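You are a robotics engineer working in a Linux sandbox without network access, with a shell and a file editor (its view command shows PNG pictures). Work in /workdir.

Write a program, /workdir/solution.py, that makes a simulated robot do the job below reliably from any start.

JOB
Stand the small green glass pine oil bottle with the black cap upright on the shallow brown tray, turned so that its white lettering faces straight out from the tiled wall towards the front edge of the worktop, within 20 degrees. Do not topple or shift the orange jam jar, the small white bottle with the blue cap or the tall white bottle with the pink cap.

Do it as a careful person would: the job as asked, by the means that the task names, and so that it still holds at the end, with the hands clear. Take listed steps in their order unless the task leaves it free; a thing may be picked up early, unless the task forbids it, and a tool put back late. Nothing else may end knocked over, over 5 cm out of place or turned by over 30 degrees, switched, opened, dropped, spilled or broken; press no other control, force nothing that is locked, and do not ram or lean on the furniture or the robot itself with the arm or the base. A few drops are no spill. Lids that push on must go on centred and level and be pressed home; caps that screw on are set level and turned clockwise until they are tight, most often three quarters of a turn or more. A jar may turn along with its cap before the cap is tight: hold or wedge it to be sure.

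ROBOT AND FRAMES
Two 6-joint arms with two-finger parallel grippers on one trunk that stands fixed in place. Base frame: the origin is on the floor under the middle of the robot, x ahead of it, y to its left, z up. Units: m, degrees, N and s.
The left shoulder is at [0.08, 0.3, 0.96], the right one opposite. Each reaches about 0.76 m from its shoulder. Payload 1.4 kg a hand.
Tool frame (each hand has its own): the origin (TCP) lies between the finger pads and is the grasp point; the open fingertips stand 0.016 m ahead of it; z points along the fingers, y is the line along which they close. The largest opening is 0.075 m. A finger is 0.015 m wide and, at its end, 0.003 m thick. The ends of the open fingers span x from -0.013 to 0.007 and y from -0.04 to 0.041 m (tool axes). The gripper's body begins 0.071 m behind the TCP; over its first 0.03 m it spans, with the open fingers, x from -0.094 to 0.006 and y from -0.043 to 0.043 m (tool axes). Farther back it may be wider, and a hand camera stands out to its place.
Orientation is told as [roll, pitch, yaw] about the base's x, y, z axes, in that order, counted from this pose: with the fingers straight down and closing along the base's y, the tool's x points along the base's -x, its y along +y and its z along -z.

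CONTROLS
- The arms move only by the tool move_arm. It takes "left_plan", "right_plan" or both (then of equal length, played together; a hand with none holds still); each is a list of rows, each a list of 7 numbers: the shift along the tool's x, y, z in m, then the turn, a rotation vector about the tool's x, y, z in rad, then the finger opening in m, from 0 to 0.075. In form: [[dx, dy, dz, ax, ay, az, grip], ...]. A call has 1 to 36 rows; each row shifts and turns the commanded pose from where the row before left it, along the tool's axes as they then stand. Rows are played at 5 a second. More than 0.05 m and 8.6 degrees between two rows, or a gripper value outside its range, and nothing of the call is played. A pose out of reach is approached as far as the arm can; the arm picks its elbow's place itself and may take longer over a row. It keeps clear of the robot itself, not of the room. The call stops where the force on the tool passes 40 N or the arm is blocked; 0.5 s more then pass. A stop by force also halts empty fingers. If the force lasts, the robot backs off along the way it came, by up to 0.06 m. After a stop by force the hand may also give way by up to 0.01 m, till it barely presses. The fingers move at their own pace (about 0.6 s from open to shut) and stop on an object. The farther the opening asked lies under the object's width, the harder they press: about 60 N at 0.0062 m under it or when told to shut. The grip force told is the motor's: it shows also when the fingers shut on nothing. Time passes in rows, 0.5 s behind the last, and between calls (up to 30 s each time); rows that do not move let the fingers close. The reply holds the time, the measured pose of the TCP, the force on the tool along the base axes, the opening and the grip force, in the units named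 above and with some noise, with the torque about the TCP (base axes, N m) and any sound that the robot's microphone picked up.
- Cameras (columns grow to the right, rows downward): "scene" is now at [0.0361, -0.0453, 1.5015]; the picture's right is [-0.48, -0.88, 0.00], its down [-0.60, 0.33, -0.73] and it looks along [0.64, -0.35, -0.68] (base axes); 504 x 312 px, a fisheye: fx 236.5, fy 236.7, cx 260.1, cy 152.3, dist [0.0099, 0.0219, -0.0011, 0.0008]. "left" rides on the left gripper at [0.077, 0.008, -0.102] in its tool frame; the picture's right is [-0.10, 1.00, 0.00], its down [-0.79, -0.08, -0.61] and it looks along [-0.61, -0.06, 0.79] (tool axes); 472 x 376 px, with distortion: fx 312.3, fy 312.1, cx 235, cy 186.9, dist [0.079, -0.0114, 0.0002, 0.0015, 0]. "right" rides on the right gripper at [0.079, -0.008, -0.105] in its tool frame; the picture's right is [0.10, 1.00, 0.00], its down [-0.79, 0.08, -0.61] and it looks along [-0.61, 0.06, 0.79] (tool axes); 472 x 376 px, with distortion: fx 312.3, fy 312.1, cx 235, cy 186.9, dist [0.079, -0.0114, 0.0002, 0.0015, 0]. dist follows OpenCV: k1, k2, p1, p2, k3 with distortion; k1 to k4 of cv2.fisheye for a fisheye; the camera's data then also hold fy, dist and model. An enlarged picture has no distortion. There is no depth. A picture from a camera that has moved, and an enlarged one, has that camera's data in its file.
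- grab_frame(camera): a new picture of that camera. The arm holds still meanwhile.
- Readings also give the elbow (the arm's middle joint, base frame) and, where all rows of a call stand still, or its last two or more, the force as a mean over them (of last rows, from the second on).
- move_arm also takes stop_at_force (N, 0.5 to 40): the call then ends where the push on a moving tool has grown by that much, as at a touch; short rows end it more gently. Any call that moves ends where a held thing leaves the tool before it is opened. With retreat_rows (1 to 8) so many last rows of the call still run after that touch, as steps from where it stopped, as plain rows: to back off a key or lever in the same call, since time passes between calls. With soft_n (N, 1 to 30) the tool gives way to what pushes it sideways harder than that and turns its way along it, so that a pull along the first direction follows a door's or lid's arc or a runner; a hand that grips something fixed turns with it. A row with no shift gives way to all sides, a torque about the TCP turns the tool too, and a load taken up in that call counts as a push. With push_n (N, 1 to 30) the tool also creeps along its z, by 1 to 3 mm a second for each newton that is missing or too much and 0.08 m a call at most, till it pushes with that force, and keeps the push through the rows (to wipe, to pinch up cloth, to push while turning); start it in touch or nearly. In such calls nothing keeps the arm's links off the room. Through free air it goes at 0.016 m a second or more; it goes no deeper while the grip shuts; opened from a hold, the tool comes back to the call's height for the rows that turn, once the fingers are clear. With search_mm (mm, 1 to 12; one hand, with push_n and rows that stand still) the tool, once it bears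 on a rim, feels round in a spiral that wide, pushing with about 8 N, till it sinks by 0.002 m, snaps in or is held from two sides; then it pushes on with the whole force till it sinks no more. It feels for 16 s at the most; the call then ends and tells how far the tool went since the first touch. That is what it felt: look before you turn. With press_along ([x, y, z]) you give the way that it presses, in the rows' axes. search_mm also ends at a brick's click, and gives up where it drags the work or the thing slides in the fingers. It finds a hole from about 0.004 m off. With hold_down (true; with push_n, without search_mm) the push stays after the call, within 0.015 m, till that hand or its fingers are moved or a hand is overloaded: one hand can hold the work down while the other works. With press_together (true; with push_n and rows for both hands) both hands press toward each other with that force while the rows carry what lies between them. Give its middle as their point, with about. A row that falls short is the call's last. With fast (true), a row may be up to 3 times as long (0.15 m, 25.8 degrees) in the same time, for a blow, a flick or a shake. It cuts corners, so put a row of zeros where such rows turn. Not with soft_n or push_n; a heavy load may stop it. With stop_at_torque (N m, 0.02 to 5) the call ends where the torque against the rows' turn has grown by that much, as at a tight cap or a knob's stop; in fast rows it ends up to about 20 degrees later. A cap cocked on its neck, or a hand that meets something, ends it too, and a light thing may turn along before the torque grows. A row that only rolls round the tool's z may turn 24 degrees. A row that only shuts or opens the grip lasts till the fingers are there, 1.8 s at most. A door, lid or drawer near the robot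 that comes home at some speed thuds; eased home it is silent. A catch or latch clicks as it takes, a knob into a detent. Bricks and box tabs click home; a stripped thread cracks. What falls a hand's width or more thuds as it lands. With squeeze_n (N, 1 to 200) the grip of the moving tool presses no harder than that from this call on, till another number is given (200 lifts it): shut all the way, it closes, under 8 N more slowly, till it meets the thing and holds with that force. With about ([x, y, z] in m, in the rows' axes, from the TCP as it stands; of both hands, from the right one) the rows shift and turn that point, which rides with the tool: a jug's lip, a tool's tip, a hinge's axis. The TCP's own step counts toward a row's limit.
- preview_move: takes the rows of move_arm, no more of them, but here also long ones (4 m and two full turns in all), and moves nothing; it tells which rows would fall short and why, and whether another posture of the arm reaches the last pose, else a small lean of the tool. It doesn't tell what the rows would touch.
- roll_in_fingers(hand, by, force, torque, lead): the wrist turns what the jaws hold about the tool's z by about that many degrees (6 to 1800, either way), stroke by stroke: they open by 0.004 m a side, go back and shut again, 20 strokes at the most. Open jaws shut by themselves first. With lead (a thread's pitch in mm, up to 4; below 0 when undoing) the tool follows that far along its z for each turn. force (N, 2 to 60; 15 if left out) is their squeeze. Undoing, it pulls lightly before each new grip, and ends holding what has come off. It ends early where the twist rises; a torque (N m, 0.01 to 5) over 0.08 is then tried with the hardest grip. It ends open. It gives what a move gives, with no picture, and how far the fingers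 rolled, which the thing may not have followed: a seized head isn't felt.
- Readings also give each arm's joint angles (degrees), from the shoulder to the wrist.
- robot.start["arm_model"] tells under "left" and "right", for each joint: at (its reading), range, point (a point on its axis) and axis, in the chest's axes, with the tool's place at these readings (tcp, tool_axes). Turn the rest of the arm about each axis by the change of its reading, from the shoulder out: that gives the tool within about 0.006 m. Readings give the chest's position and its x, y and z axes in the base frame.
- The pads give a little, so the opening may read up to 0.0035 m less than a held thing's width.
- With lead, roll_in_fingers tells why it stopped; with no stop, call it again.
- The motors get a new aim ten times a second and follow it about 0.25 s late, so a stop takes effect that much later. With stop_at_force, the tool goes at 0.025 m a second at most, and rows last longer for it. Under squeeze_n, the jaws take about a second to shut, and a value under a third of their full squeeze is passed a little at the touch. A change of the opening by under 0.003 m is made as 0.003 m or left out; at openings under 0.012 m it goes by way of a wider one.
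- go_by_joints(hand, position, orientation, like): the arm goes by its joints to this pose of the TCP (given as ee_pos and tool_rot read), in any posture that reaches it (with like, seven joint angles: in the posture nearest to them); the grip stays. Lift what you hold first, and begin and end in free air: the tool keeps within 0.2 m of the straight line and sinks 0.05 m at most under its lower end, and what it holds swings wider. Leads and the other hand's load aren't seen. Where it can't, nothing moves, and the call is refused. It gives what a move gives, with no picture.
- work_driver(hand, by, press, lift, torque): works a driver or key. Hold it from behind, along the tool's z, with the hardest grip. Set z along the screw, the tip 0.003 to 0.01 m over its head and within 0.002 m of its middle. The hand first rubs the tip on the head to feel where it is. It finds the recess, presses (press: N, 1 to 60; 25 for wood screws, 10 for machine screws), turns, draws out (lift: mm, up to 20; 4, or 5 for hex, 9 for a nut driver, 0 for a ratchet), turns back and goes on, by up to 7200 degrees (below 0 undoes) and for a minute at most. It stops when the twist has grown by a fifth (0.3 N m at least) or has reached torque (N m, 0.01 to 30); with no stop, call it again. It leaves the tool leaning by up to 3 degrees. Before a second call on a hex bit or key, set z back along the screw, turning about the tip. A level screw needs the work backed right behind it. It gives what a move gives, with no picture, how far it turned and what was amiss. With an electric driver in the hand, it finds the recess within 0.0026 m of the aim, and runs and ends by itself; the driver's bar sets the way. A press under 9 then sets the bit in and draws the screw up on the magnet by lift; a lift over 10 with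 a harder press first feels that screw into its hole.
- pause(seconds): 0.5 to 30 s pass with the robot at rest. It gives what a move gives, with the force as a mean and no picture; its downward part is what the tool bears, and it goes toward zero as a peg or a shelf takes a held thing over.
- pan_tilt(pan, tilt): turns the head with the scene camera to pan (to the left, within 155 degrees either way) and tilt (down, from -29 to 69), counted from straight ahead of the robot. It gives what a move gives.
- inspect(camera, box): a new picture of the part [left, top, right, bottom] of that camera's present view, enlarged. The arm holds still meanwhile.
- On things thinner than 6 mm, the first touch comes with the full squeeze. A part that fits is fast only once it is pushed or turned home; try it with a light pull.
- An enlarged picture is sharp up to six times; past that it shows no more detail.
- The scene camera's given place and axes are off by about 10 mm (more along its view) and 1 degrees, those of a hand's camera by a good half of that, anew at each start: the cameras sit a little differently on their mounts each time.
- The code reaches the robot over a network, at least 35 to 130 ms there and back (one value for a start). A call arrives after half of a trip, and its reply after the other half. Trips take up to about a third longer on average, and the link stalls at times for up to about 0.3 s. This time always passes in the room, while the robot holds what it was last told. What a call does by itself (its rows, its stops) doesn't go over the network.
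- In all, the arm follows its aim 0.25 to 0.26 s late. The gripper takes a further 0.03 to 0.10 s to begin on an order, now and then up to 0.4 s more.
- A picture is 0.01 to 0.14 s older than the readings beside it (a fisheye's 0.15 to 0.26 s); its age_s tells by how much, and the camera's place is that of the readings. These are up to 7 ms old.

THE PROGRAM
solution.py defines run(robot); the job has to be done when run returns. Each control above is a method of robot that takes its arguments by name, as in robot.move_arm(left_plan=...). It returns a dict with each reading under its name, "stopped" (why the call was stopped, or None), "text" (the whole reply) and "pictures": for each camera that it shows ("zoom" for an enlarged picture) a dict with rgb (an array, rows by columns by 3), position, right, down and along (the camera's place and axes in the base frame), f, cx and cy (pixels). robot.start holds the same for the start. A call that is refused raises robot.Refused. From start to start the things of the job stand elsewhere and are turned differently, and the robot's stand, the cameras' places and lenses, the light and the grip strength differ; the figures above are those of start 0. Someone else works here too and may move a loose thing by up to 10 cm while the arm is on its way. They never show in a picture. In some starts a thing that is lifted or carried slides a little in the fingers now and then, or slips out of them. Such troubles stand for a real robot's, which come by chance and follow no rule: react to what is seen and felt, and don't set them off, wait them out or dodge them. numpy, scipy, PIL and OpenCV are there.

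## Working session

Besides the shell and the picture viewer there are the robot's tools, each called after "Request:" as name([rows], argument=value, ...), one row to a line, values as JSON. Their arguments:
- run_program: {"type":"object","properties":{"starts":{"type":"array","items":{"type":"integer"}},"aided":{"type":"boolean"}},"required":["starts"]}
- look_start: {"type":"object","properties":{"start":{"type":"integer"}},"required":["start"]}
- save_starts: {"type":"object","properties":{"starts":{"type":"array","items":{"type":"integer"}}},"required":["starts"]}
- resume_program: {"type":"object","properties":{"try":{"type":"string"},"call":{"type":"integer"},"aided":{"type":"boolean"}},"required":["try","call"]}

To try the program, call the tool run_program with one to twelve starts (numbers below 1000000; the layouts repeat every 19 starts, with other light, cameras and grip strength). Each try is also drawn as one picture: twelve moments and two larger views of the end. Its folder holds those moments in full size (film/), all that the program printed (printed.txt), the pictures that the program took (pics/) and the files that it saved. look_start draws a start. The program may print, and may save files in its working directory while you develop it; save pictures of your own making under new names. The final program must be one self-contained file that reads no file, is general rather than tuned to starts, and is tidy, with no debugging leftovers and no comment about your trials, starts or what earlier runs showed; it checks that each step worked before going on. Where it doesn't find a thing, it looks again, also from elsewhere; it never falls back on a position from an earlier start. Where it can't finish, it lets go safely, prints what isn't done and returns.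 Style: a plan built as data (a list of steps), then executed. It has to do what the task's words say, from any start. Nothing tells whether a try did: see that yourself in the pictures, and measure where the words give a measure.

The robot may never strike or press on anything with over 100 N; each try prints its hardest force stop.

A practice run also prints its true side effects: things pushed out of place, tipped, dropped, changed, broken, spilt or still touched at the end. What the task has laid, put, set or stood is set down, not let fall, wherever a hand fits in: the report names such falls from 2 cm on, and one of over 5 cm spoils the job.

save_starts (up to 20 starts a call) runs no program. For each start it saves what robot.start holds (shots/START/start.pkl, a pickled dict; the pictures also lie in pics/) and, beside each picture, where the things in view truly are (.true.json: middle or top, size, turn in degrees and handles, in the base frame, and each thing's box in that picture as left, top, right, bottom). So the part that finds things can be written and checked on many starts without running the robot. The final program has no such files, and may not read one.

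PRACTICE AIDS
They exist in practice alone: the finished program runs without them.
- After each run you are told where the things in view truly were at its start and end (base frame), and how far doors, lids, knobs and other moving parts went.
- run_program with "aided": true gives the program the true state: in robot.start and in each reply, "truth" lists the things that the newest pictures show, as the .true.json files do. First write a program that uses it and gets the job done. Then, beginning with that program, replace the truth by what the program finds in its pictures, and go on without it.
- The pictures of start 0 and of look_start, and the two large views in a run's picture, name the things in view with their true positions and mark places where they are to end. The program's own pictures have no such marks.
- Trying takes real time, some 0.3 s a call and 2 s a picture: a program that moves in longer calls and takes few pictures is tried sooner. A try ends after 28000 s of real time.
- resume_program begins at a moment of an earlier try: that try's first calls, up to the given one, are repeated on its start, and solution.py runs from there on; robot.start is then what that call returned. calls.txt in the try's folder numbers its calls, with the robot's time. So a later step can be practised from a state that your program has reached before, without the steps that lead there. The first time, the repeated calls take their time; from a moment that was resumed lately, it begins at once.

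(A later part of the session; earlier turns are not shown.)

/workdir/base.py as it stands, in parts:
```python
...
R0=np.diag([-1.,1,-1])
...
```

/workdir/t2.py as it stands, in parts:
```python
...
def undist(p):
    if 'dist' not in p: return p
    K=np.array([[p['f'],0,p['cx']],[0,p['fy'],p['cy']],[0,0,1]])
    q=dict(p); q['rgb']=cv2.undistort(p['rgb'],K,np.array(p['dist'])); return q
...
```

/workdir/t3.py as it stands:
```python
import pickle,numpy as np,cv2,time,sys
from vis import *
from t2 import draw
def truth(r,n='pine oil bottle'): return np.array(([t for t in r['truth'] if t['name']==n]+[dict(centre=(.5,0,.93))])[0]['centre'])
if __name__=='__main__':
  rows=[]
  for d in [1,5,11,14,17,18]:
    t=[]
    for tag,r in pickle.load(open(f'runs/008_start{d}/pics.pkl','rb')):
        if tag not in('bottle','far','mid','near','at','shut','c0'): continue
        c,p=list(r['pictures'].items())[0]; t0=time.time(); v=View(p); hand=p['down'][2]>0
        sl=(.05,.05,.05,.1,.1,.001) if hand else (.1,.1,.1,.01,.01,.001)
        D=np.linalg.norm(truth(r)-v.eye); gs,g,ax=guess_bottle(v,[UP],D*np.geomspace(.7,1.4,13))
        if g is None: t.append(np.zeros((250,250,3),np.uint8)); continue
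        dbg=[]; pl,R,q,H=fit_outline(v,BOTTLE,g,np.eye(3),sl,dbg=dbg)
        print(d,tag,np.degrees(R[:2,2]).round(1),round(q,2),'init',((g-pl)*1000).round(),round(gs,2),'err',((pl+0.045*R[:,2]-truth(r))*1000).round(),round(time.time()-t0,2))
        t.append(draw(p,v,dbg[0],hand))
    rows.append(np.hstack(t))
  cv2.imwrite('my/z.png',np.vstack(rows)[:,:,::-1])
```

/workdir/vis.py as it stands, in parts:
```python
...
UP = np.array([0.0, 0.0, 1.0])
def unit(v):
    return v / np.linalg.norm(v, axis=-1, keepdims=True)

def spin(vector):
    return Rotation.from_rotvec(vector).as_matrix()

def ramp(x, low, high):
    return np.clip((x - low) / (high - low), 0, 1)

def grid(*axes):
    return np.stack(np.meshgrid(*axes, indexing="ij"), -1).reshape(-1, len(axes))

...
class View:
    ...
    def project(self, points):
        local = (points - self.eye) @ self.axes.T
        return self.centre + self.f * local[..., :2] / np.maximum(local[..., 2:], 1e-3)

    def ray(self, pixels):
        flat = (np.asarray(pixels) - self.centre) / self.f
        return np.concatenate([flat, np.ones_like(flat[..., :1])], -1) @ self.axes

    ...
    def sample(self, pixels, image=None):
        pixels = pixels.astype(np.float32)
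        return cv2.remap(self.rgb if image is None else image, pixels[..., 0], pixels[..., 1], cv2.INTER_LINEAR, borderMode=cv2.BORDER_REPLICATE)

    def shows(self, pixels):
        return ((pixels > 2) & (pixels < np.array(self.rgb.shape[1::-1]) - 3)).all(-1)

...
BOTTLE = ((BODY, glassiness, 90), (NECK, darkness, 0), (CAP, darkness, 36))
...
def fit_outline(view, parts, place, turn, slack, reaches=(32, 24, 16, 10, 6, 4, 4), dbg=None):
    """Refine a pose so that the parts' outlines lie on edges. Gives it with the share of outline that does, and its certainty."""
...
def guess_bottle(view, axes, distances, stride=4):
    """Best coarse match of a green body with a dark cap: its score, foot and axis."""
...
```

View /workdir/my/z.png

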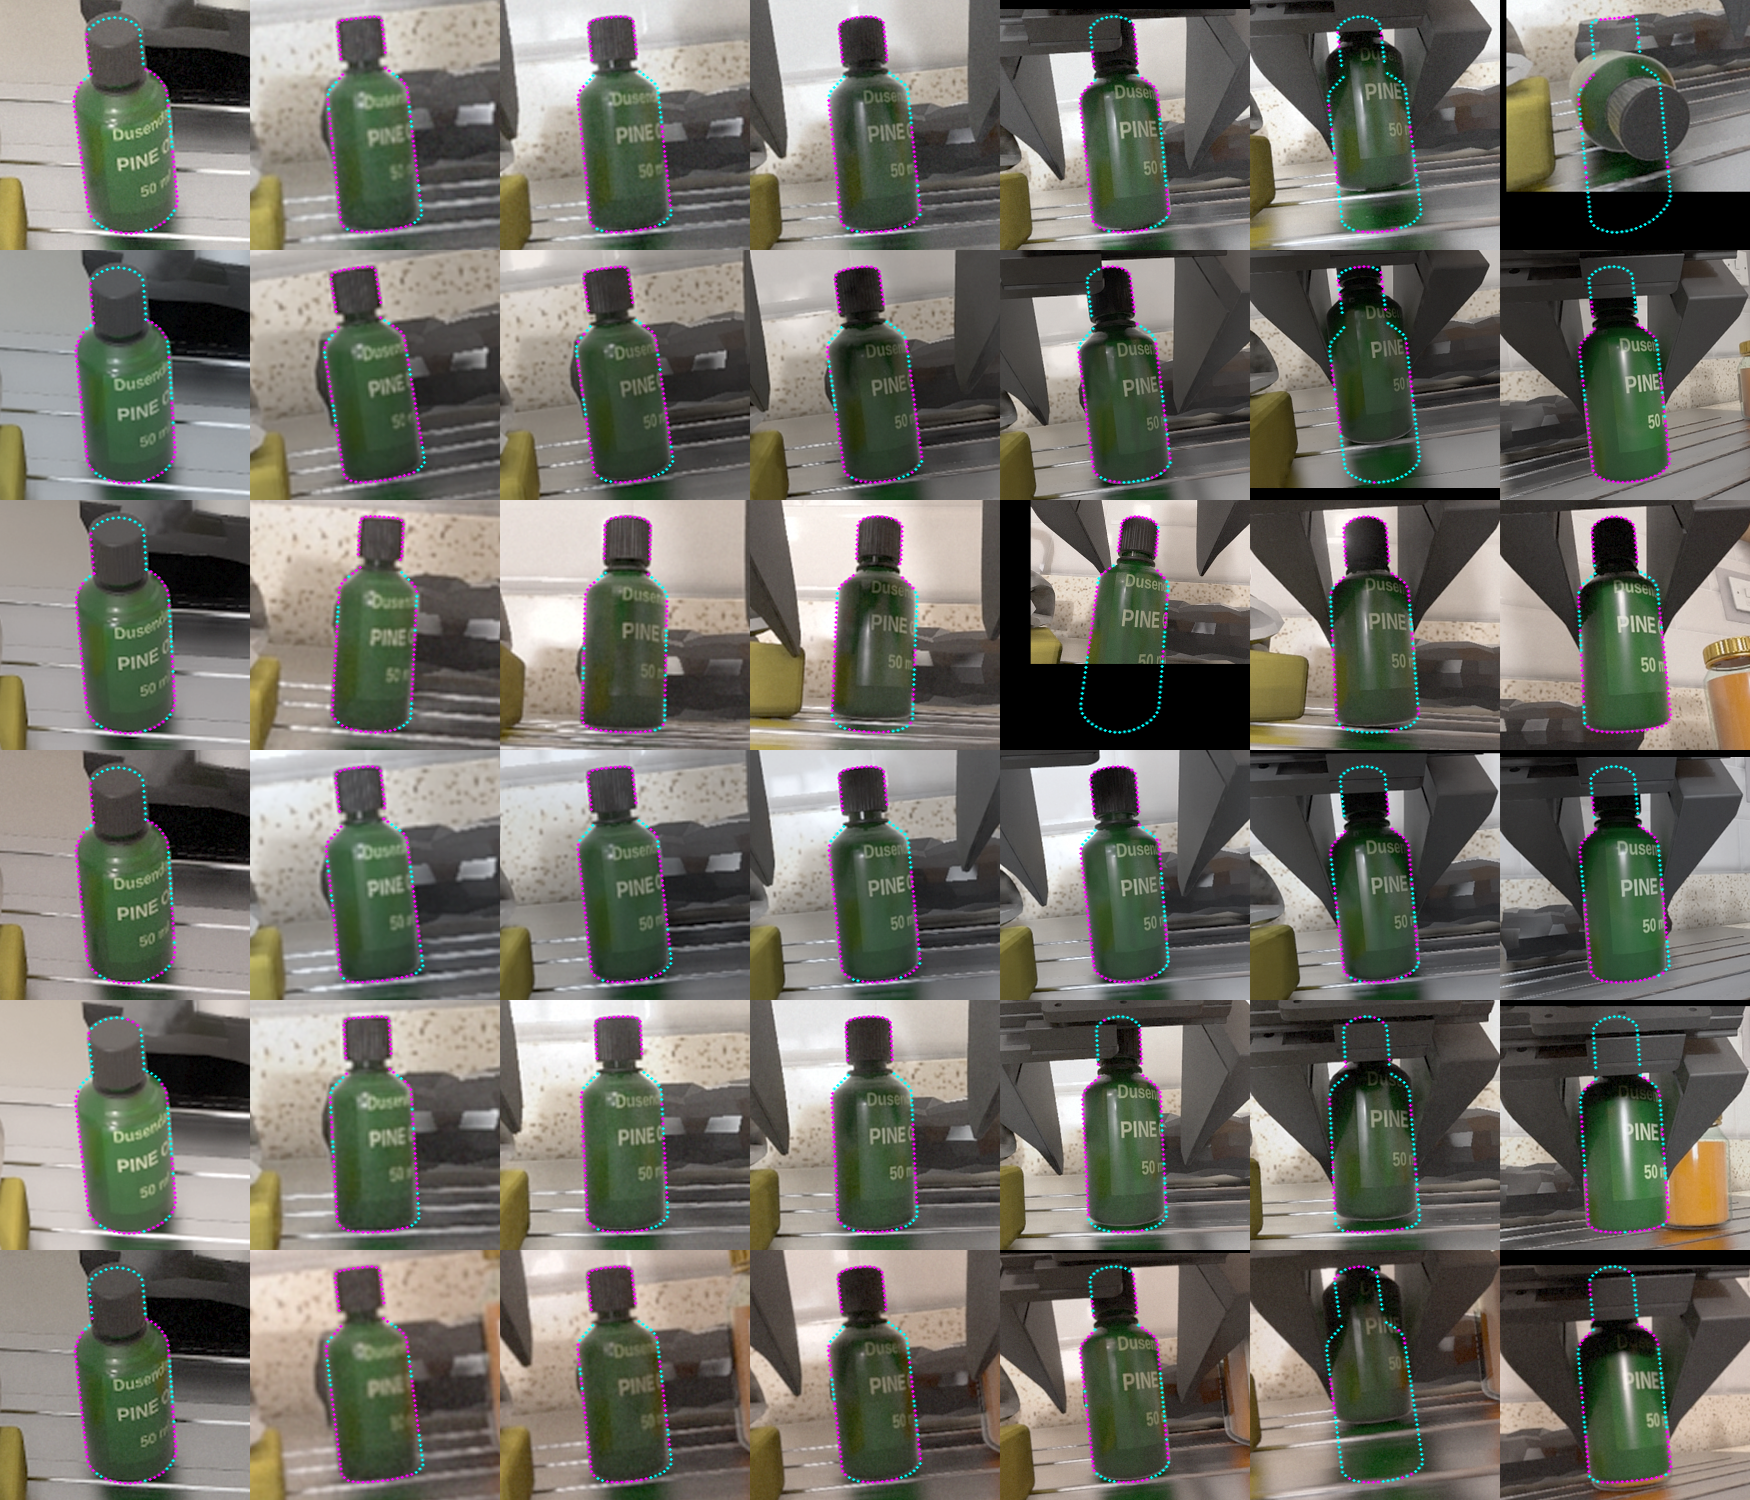

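```bash
cd /workdir && cat > t4.py <<'E'
import pickle,numpy as np,cv2,time,sys
from vis import *
from t3 import truth
A=np.radians(np.arange(-90,90,1.)); Hh=np.arange(0.068,0.0,-0.00033)
def unwrap(v,pl,R,yaw):
    g=grid(Hh,A+np.radians(yaw)); n=np.c_[np.cos(g[:,1]),np.sin(g[:,1]),0*g[:,0]]@R.T
    P=pl+0.0185*n+g[:,:1]*R[:,2]
    vis=(n*unit(v.eye-P)).sum(1)>0.1
    return v.sample(v.project(P).reshape(len(Hh),-1,2))*vis.reshape(len(Hh),-1,1)
rows=[]
for tags in (('bottle',),('mid',),('near',)):
  t=[]
  for d in [1,5,11,14,17,18]:
    for tag,r in pickle.load(open(f'runs/008_start{d}/pics.pkl','rb')):
        if tag not in tags: continue
        c,p=list(r['pictures'].items())[0]; v=View(p); hand=p['down'][2]>0
        sl=(.05,.05,.05,.05,.05,.001) if hand else (.1,.1,.1,.01,.01,.001)
        D=np.linalg.norm(truth(r)-v.eye); gs,g,ax=guess_bottle(v,[UP],D*np.geomspace(.7,1.4,13))
        pl,R,q,H=fit_outline(v,BOTTLE,g,np.eye(3),sl)
        t.append(unwrap(v,pl,R,-130))
  t.append(np.mean(t,0)); rows.append(np.hstack(t))
im=np.clip(255*(np.vstack(rows)/255.)**0.7,0,255).astype(np.uint8)
im=cv2.resize(im,None,fx=1.5,fy=1.5,interpolation=cv2.INTER_CUBIC)
for k in range(7): im[:,int((k*180+90)*1.5)][::4]=(255,0,0)
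cv2.imwrite('my/z.png',im[:,:,::-1])
m=rows[0][:,-180:].min(2)
print('rows',[(round(h*1000,1),int(x)) for h,x in zip(Hh,m[:,70:100].mean(1))][10:160:2])
for lo,hi in ((0.054,0.060),(0.038,0.044),(0.022,0.026)):
    k=(Hh>lo)&(Hh<hi); print([int(x) for x in m[k].mean(0)[30:150:2]])
E
python t4.py
```

```text
rows [(np.float64(64.7), 36), (np.float64(64.0), 36), (np.float64(63.4), 35), (np.float64(62.7), 35), (np.float64(62.1), 35), (np.float64(61.4), 35), (np.float64(60.7), 37), (np.float64(60.1), 39), (np.float64(59.4), 40), (np.float64(58.8), 41), (np.float64(58.1), 47), (np.float64(57.4), 58), (np.float64(56.8), 69), (np.float64(56.1), 74), (np.float64(55.5), 76), (np.float64(54.8), 76), (np.float64(54.1), 73), (np.float64(53.5), 66), (np.float64(52.8), 55), (np.float64(52.2), 46), (np.float64(51.5), 41), (np.float64(50.8), 38), (np.float64(50.2), 36), (np.float64(49.5), 36), (np.float64(48.9), 36), (np.float64(48.2), 36), (np.float64(47.5), 36), (np.float64(46.9), 36), (np.float64(46.2), 37), (np.float64(45.6), 37), (np.float64(44.9), 37), (np.float64(44.2), 41), (np.float64(43.6), 52), (np.float64(42.9), 66), (np.float64(42.3), 72), (np.float64(41.6), 72), (np.float64(40.9), 74), (np.float64(40.3), 79), (np.float64(39.6), 80), (np.float64(39.0), 76), (np.float64(38.3), 76), (np.float64(37.6), 78), (np.float64(37.0), 74), (np.float64(36.3), 60), (np.float64(35.7), 47), (np.float64(35.0), 39), (np.float64(34.3), 37), (np.float64(33.7), 36), (np.float64(33.0), 36), (np.float64(32.4), 36), (np.float64(31.7), 36), (np.float64(31.0), 36), (np.float64(30.4), 36), (np.float64(29.7), 36), (np.float64(29.1), 36), (np.float64(28.4), 36), (np.float64(27.7), 37), (np.float64(27.1), 40), (np.float64(26.4), 47), (np.float64(25.8), 53), (np.float64(25.1), 57), (np.float64(24.4), 60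), (np.float64(23.8), 61), (np.float64(23.1), 61), (np.float64(22.5), 61), (np.float64(21.8), 60), (np.float64(21.1), 53), (np.float64(20.5), 44), (np.float64(19.8), 38), (np.float64(19.2), 36), (np.float64(18.5), 36), (np.float64(17.8), 36), (np.float64(17.2), 36), (np.float64(16.5), 36), (np.float64(15.9), 36)]
[41, 45, 50, 55, 69, 95, 100, 77, 66, 77, 81, 64, 61, 65, 51, 53, 65, 56, 51, 62, 65, 65, 60, 57, 63, 68, 66, 62, 59, 57, 60, 60, 58, 57, 55, 54, 54, 53, 55, 59, 61, 60, 57, 55, 53, 53, 52, 51, 51, 50, 49, 47, 10, 0, 0, 0, 0, 0, 0, 0]
[35, 35, 35, 34, 39, 67, 105, 105, 83, 77, 88, 89, 66, 67, 97, 87, 63, 84, 98, 84, 72, 67, 76, 89, 76, 69, 90, 95, 83, 75, 73, 67, 56, 45, 41, 44, 56, 68, 73, 71, 67, 66, 70, 73, 75, 77, 79, 82, 84, 86, 87, 87, 18, 0, 0, 0, 0, 0, 0, 0]
[33, 33, 33, 33, 33, 33, 33, 33, 33, 33, 32, 32, 33, 33, 32, 32, 32, 40, 60, 69, 65, 66, 64, 63, 67, 63, 62, 69, 62, 45, 38, 46, 57, 61, 62, 63, 63, 62, 63, 64, 65, 66, 67, 67, 65, 64, 65, 67, 70, 73, 77, 81, 16, 0, 0, 0, 0, 0, 0, 0]
```

View /workdir/my/z.png

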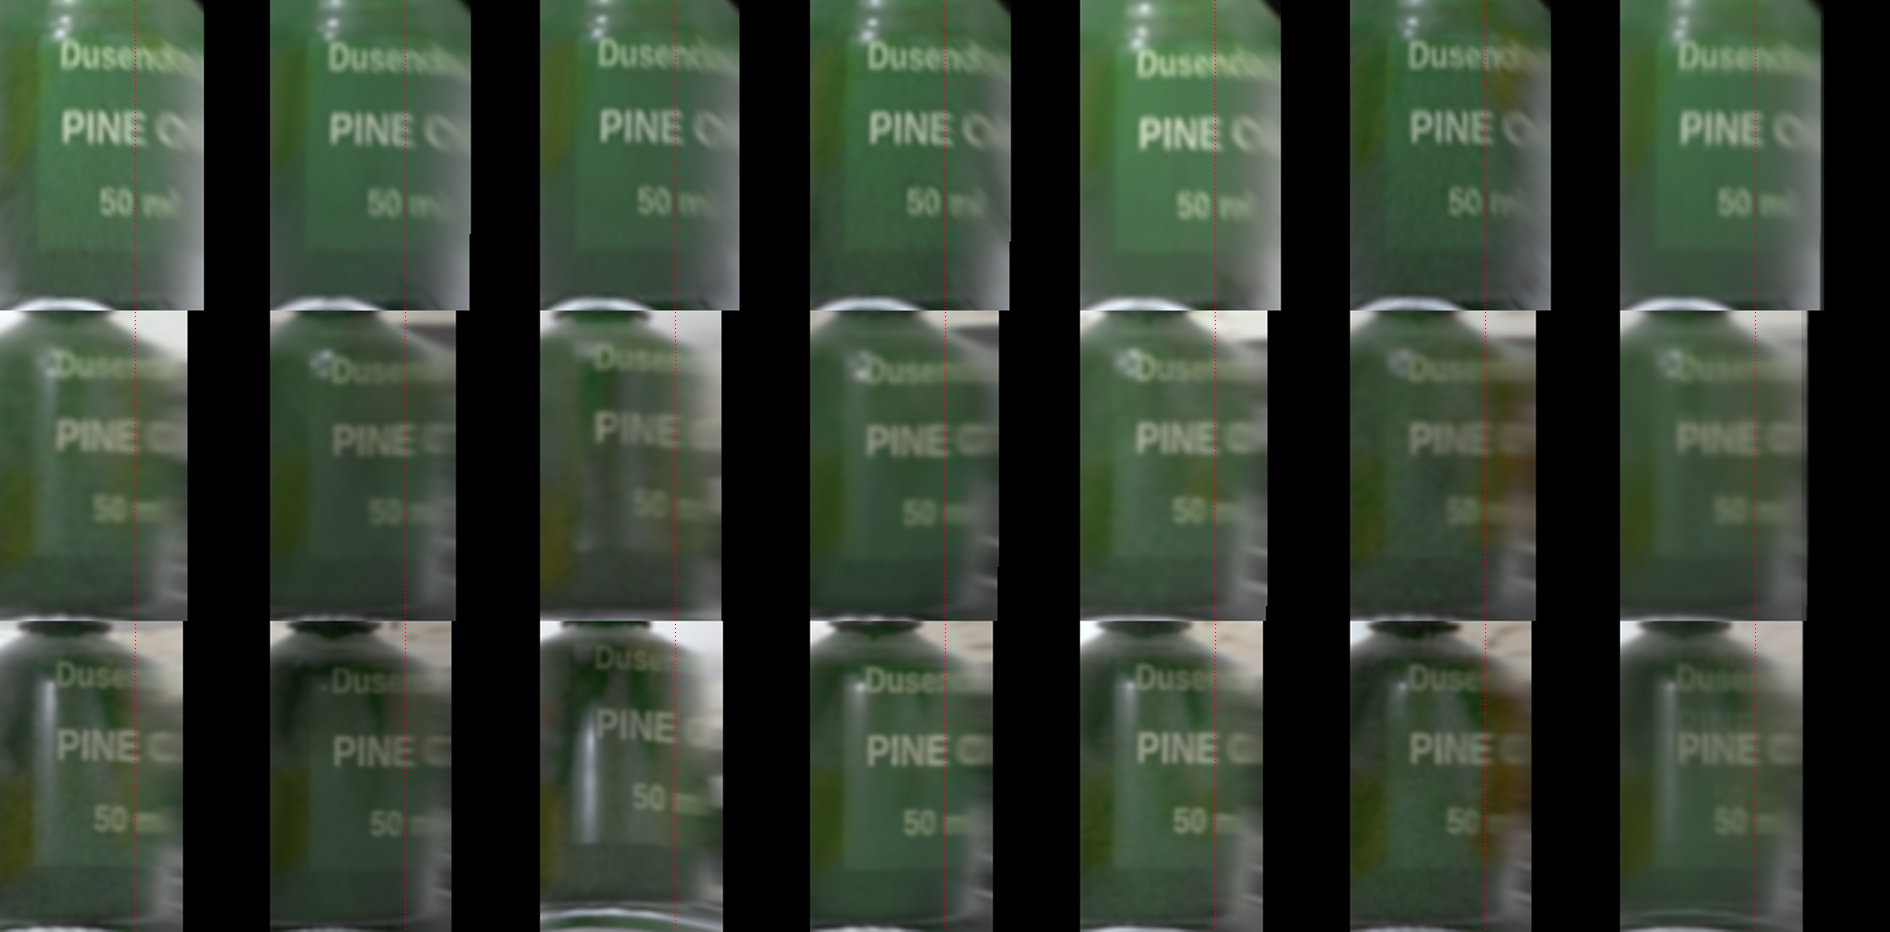

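```bash
cd /workdir && cat >> vis.py <<'E'

WORDS = ((0.0528, 0.0577, -51, 51), (0.0362, 0.0436, -50, 7), (0.0362, 0.0436, 14, 50), (0.0207, 0.0263, -25, -3), (0.0207, 0.0263, 3, 25))

def read_lettering(view, foot, turn, reach=0.006):
    """Match the words round and along the bottle. Gives the score, the foot that they imply and the pose with x through their middle."""
    pitch, slides = 0.0005, round(reach / 0.0005)
    heights, angles = 0.016 + pitch * np.arange(-slides, 90 + slides), np.arange(-180, 180, 2.0)
    normals = np.c_[np.cos(np.radians(angles)), np.sin(np.radians(angles))] @ turn[:, :2].T
    points = foot + 0.0185 * normals + heights[:, None, None] * turn[:, 2]
    pixels = view.project(points)
    facing = (ramp((normals * unit(view.eye - points)).sum(2), 0.3, 0.6) * view.shows(pixels)).astype(np.float32)
    shade = np.log(view.sample(pixels) @ np.float32([0.5, 0.2, 0.3]) + 12)
    ink = np.minimum(cv2.morphologyEx(shade, cv2.MORPH_TOPHAT, np.ones((21, 1))), 0.5)
    words = np.zeros((90, 71), np.float32)
    for low, high, left, right in WORDS:
        words[round((low - 0.016) / pitch):round((high - 0.016) / pitch), round(35 + left / 2):round(36 + right / 2)] = 1
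    words = cv2.GaussianBlur(words, (0, 0), 1)
    ink = cv2.GaussianBlur(ink, (0, 0), 1.5)
    def total(image, mask):
        return cv2.matchTemplate(np.pad(image * facing, ((0, 0), (35, 35)), "wrap"), mask, cv2.TM_CCORR)
    one = np.ones_like(words)
    area, mean_ink, mean_words = total(1, one) + 1, total(ink, one), total(1, words)
    both = total(ink, words) - mean_ink * mean_words / area
    scatter = (total(ink ** 2, one) - mean_ink ** 2 / area + 4) * (total(1, words ** 2) - mean_words ** 2 / area + 60)
    score = both / np.sqrt(scatter)
    row, column = np.unravel_index(score.argmax(), score.shape)
    return score.max(), foot + (row - slides) * pitch * turn[:, 2], turn @ spin(np.radians(angles[column]) * UP)

def fingertips(view, tips):
    """Pixels of the two dark fingertips near where they are expected, or None if the background hides them."""
    found = []
    for expected in view.project(tips):
        left, top = np.rint(expected - 40).astype(int)
        patch = view.rgb[top:top + 80, left:left + 80].mean(2)
        dark = patch < np.percentile(patch, [5, 70]) @ [0.45, 0.55]
        _, labels, stats, _ = cv2.connectedComponentsWithStats(dark.astype(np.uint8))
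        finger = np.argwhere(labels == np.bincount(labels[-1], minlength=2)[1:].argmax() + 1)[:, ::-1]
        if not 200 < len(finger) < 2600 or finger[:, 1].min() < 3:
            return None
        end = finger[finger[:, 1] <= finger[:, 1].min() + 3]
        found.append([left + end[:, 0].mean(), top + end[:, 1].min() - 0.5])
    return np.array(found)
E
cat > t5.py <<'E'
import pickle,numpy as np,cv2,time,sys
from vis import *
from t3 import truth
from t2 import undist
from base import R0
def pose(r,h='left'): return np.array(r[h+'_ee_pos']),Rotation.from_euler('xyz',r[h+'_tool_rot'],degrees=True).as_matrix()@R0
TIPS=np.array([[0.0,-0.039,0.016],[0.0,0.039,0.016]])
def mount(v,r,h='left'):
    p,R=pose(r,h); tips=p+TIPS@R.T; px=fingertips(v,tips)
    if px is None: return None
    A=[np.eye(3)-np.outer(d,d) for d in unit(v.ray(px))]
    eye=np.linalg.solve(sum(A),sum(a@t for a,t in zip(A,tips)))
    return (eye-v.eye)@R, np.linalg.norm(A[0]@(eye-tips[0]))
if __name__=='__main__':
  al=[]
  for s in range(19):
    st=pickle.load(open(f'shots/{s}/start.pkl','rb')); o=[]
    for h in ('left','right'):
        m=mount(View(undist(st['pictures'][h])),st,h); o.append(m and ((m[0]*1000).round(1),round(m[1]*1000,1)))
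        if m and m[1]<.002: al.append(m[0])
    print(s,*o)
  print(np.mean(al,0)*1000,np.std(al,0)*1000,len(al))
  for d in [1,5,11,14,17,18]:
    P=dict(pickle.load(open(f'runs/008_start{d}/pics.pkl','rb'))); o=[]
    for tag in('wall','high','far','mid'):
        m=mount(View(P[tag]['pictures']['zoom']),P[tag]); o.append(m and ((m[0]*1000).round(1),round(m[1]*1000,1)))
    print(d,*o)
    o=[]
    for tag in('bottle','wide','far','mid','near','at'):
        r=P[tag]; p=r['pictures']['zoom']; v=View(p); hand=p['down'][2]>0
        sl=(.05,.05,.05,.05,.05,.001) if hand else (.1,.1,.1,.01,.01,.001)
        D=np.linalg.norm(truth(r)-v.eye); gs,g,ax=guess_bottle(v,[UP],D*np.geomspace(.7,1.4,13))
        pl,R,q,H=fit_outline(v,BOTTLE,g,np.eye(3),sl); sc,f,R2=read_lettering(v,pl,R,0.02)
        o.append(f'{tag} {sc:.2f} {(f-pl)[2]*1000:.1f} {np.degrees(np.arctan2(R2[1,0],R2[0,0])):.0f}')
    print('   ',*o,sep=' | ')
E
python t5.py
```

```text
0 (array([ 19.1,  -5.3, -27.2]), np.float64(1.0)) (array([-2.3, -2.5,  5.7]), np.float64(0.2))
1 (array([ 10.8,  -7.7, -27.9]), np.float64(1.1)) (array([-9.3, -2.4,  3.4]), np.float64(0.2))
2 (array([  5.2, -10.6, -23.4]), np.float64(1.2)) (array([-9.4, -3.7,  2.6]), np.float64(0.2))
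3 (array([  9. ,  -2. , -25.7]), np.float64(0.3)) (array([-4.1,  0.8, -1.2]), np.float64(0.2))
4 (array([  7.1,  -5.2, -29.1]), np.float64(0.1)) (array([-9.5, -0.9,  2.7]), np.float64(0.2))
5 (array([-11.7,  -4.7,   1.6]), np.float64(0.2)) (array([-13. ,   1.2,  10.3]), np.float64(0.2))
6 (array([ 16.3,  -3.7, -34.7]), np.float64(2.1)) (array([-11.2,   2.7,   1.8]), np.float64(0.0))
7 (array([-9. , -6.6, -4.8]), np.float64(0.3)) (array([-5.6, -3.7, -0.6]), np.float64(0.1))
8 (array([  5.5,  -1.5, -16.9]), np.float64(0.7)) (array([-12.7,   0.8,   4.5]), np.float64(0.1))
9 (array([-0. , -8.7, -7.7]), np.float64(0.4)) (array([-3.2, -0.4, -1.3]), np.float64(0.3))
10 (array([-9.9,  4.6,  7.5]), np.float64(0.5)) (array([-5.5,  3.5, -0.2]), np.float64(0.1))
11 (array([-2.7,  3.1,  2.8]), np.float64(0.1)) (array([-9.5, -1.9,  5.3]), np.float64(0.5))
12 (array([-9.3, -3.4, -6.5]), np.float64(2.1)) (array([-9.5,  1.8,  8.8]), np.float64(0.2))
13 (array([  5. ,  -6.7, -15.1]), np.float64(0.6)) (array([-0.5, -2.6, -4.5]), np.float64(0.1))
14 (array([ 2. , -8.7, -4.5]), np.float64(0.8)) (array([-2.6,  1. ,  0.2]), np.float64(0.0))
15 (array([  2.3,  -7.9, -12.6]), np.float64(1.0)) (array([-7.4,  7.1,  4.1]), np.float64(0.3))
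16 (array([ 1.8, -0.8, -5.5]), np.float64(0.5)) (array([-8.8,  2.3,  7.4]), np.float64(0.1))
17 (array([ -0.1,  -1.6, -15. ]), np.float64(0.6)) (array([-0.6,  2.3,  2.2]), np.float64(0.0))
18 (array([ 20.8,  -2.2, -39.5]), np.float64(0.0)) (array([-6.4, -2.6,  0.1]), np.float64(0.3))
[-2.11656988 -1.92817647 -5.32318134] [ 8.28890863  4.10478924 12.47927857] 36Traceback (most recent call last):
  File "/workdir/t5.py", line 26, in <module>
    m=mount(View(P[tag]['pictures']['zoom']),P[tag]); o.append(m and ((m[0]*1000).round(1),round(m[1]*1000,1)))
  File "/workdir/t5.py", line 9, in mount
    p,R=pose(r,h); tips=p+TIPS@R.T; px=fingertips(v,tips)
        ~~~~^^^^^
  File "/workdir/t5.py", line 6, in pose
    def pose(r,h='left'): return np.array(r[h+'_ee_pos']),Rotation.from_euler('xyz',r[h+'_tool_rot'],degrees=True).as_matrix()@R0
                                          ~^^^^^^^^^^^^^
KeyError: 'left_ee_pos'
```

```bash
cd /workdir && cat > t5.py <<'E'
import pickle,numpy as np,cv2,time,sys
from vis import *
from t3 import truth
from t2 import undist
from base import R0
def pose(r,h='left'): return np.array(r[h+'_ee_pos']),Rotation.from_euler('xyz',r[h+'_tool_rot'],degrees=True).as_matrix()@R0
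TIPS=np.array([[0.007,-0.039,0.014],[0.007,0.039,0.014]])
def nominal(s,h='left'):
    st=pickle.load(open(f'shots/{s%19}/start.pkl','rb')); p,R=pose(st,h); v=View(st['pictures'][h]); return (v.eye-p)@R, v.axes@R
def toolpose(v,nom):
    u,_,w=np.linalg.svd(v.axes.T@nom[1]); R=u@w; return v.eye-R@nom[0],R
def mount(v,nom):
    p,R=toolpose(v,nom); tips=p+TIPS@R.T; px=fingertips(v,tips)
    if px is None: return None
    A=[np.eye(3)-np.outer(d,d) for d in unit(v.ray(px))]
    eye=np.linalg.solve(sum(A),sum(a@t for a,t in zip(A,tips)))
    return (eye-v.eye)@R, np.linalg.norm(A[0]@(eye-tips[0]))
if __name__=='__main__':
  for d in [1,5,11,14,17,18]:
    P=dict(pickle.load(open(f'runs/008_start{d}/pics.pkl','rb'))); o=[]; nom=nominal(d); print(nom[0].round(4),nom[1][2].round(3),list(P['far']))
    for tag in('wall','high','far','mid'):
        m=mount(View(P[tag]['pictures']['zoom']),nom); o.append(m and ((m[0]*1000).round(1),round(float(m[1])*1000,1)))
    print(d,*o)
    o=[]
    for tag in('bottle','wide','far','mid','near','at'):
        r=P[tag]; p=r['pictures']['zoom']; v=View(p); hand=p['down'][2]>0
        sl=(.05,.05,.05,.05,.05,.001) if hand else (.1,.1,.1,.01,.01,.001)
        D=np.linalg.norm(truth(r)-v.eye); gs,g,ax=guess_bottle(v,[UP],D*np.geomspace(.7,1.4,13))
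        pl,R,q,H=fit_outline(v,BOTTLE,g,np.eye(3),sl); sc,f,R2=read_lettering(v,pl,R,0.02)
        o.append(f'{tag} {sc:.2f} {(f-pl)[2]*1000:.1f} {np.degrees(np.arctan2(R2[1,0],R2[0,0])):.0f}')
    print('   ',*o,sep=' | ')
E
python t5.py
```

```text
[ 0.0789  0.0084 -0.1044] [-0.609 -0.06   0.791] ['stopped', 'text', '1.03 times; it has an f, cx and cy of its own', 'truth', 'pictures']
1 (array([ 2.2, -0.9, -2.7]), 0.2) (array([ 2.1, -1.2, -1.7]), 0.6) (array([-5.1, -1.3, -1.4]), 5.9) None
    | bottle 0.86 0.5 -128 | wide 0.82 0.0 -130 | far 0.78 1.0 -136 | mid 0.81 1.0 -134 | near 0.70 1.0 -132 | at 0.74 2.5 -130
[ 0.079   0.0082 -0.1045] [-0.61  -0.058  0.79 ] ['stopped', 'text', '1.03 times; it has an f, cx and cy of its own', 'truth', 'pictures']
5 (array([-5.2, -4.6,  0.1]), 0.3) None None None
    | bottle 0.87 0.0 -130 | wide 0.82 0.0 -132 | far 0.80 0.0 -132 | mid 0.77 0.0 -130 | near 0.74 -0.5 -130 | at 0.79 -0.5 -130
[ 0.0787  0.0074 -0.1045] [-0.61 -0.06  0.79] ['stopped', 'text', '1.03 times; it has an f, cx and cy of its own', 'truth', 'pictures']
11 (array([4.1, 3.1, 0.6]), 0.0) (array([3.8, 3.1, 1.1]), 0.0) (array([3.9, 3. , 0.9]), 0.0) (array([-8.2,  2.5,  3. ]), 9.0)
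    | bottle 0.86 1.0 -130 | wide 0.81 0.5 -132 | far 0.81 2.5 -138 | mid 0.62 2.5 -136 | near 0.48 5.0 -136 | at 0.75 3.5 -130
[ 0.079   0.0085 -0.1046] [-0.609 -0.06   0.791] ['stopped', 'text', '1.03 times; it has an f, cx and cy of its own', 'truth', 'pictures']
14 (array([ 6.5, -6. , -2.1]), 0.2) (array([ 17.9,   1.1, -23. ]), 2.1) None (array([-7.7, -8.6,  6.2]), 6.9)
    | bottle 0.86 0.5 -130 | wide 0.82 0.5 -132 | far 0.81 0.0 -136 | mid 0.82 0.0 -134 | near 0.78 0.0 -134 | at 0.81 0.0 -132
[ 0.08    0.0078 -0.1043] [-0.609 -0.059  0.791] ['stopped', 'text', '1.03 times; it has an f, cx and cy of its own', 'truth', 'pictures']
17 (array([  3.1,   0.1, -10.4]), 0.1) None None None
    | bottle 0.86 -0.5 -130 | wide 0.83 -0.5 -132 | far 0.81 0.5 -134 | mid 0.77 0.5 -136 | near 0.73 0.5 -132 | at 0.79 2.0 -132
[ 0.0787  0.0079 -0.1042] [-0.609 -0.061  0.791] ['stopped', 'text', '1.03 times; it has an f, cx and cy of its own', 'truth', 'pictures']
18 (array([ 6.9,  4.4, -6.3]), 0.0) (array([-17. ,  -6.8,  20.7]), 6.2) (array([-4.9, -0.5,  6.2]), 3.6) (array([-0.7,  6.1,  0.3]), 2.8)
    | bottle 0.86 0.5 -130 | wide 0.83 2.0 -130 | far 0.79 0.5 -136 | mid 0.78 0.5 -132 | near 0.71 0.0 -132 | at 0.76 2.0 -130
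```

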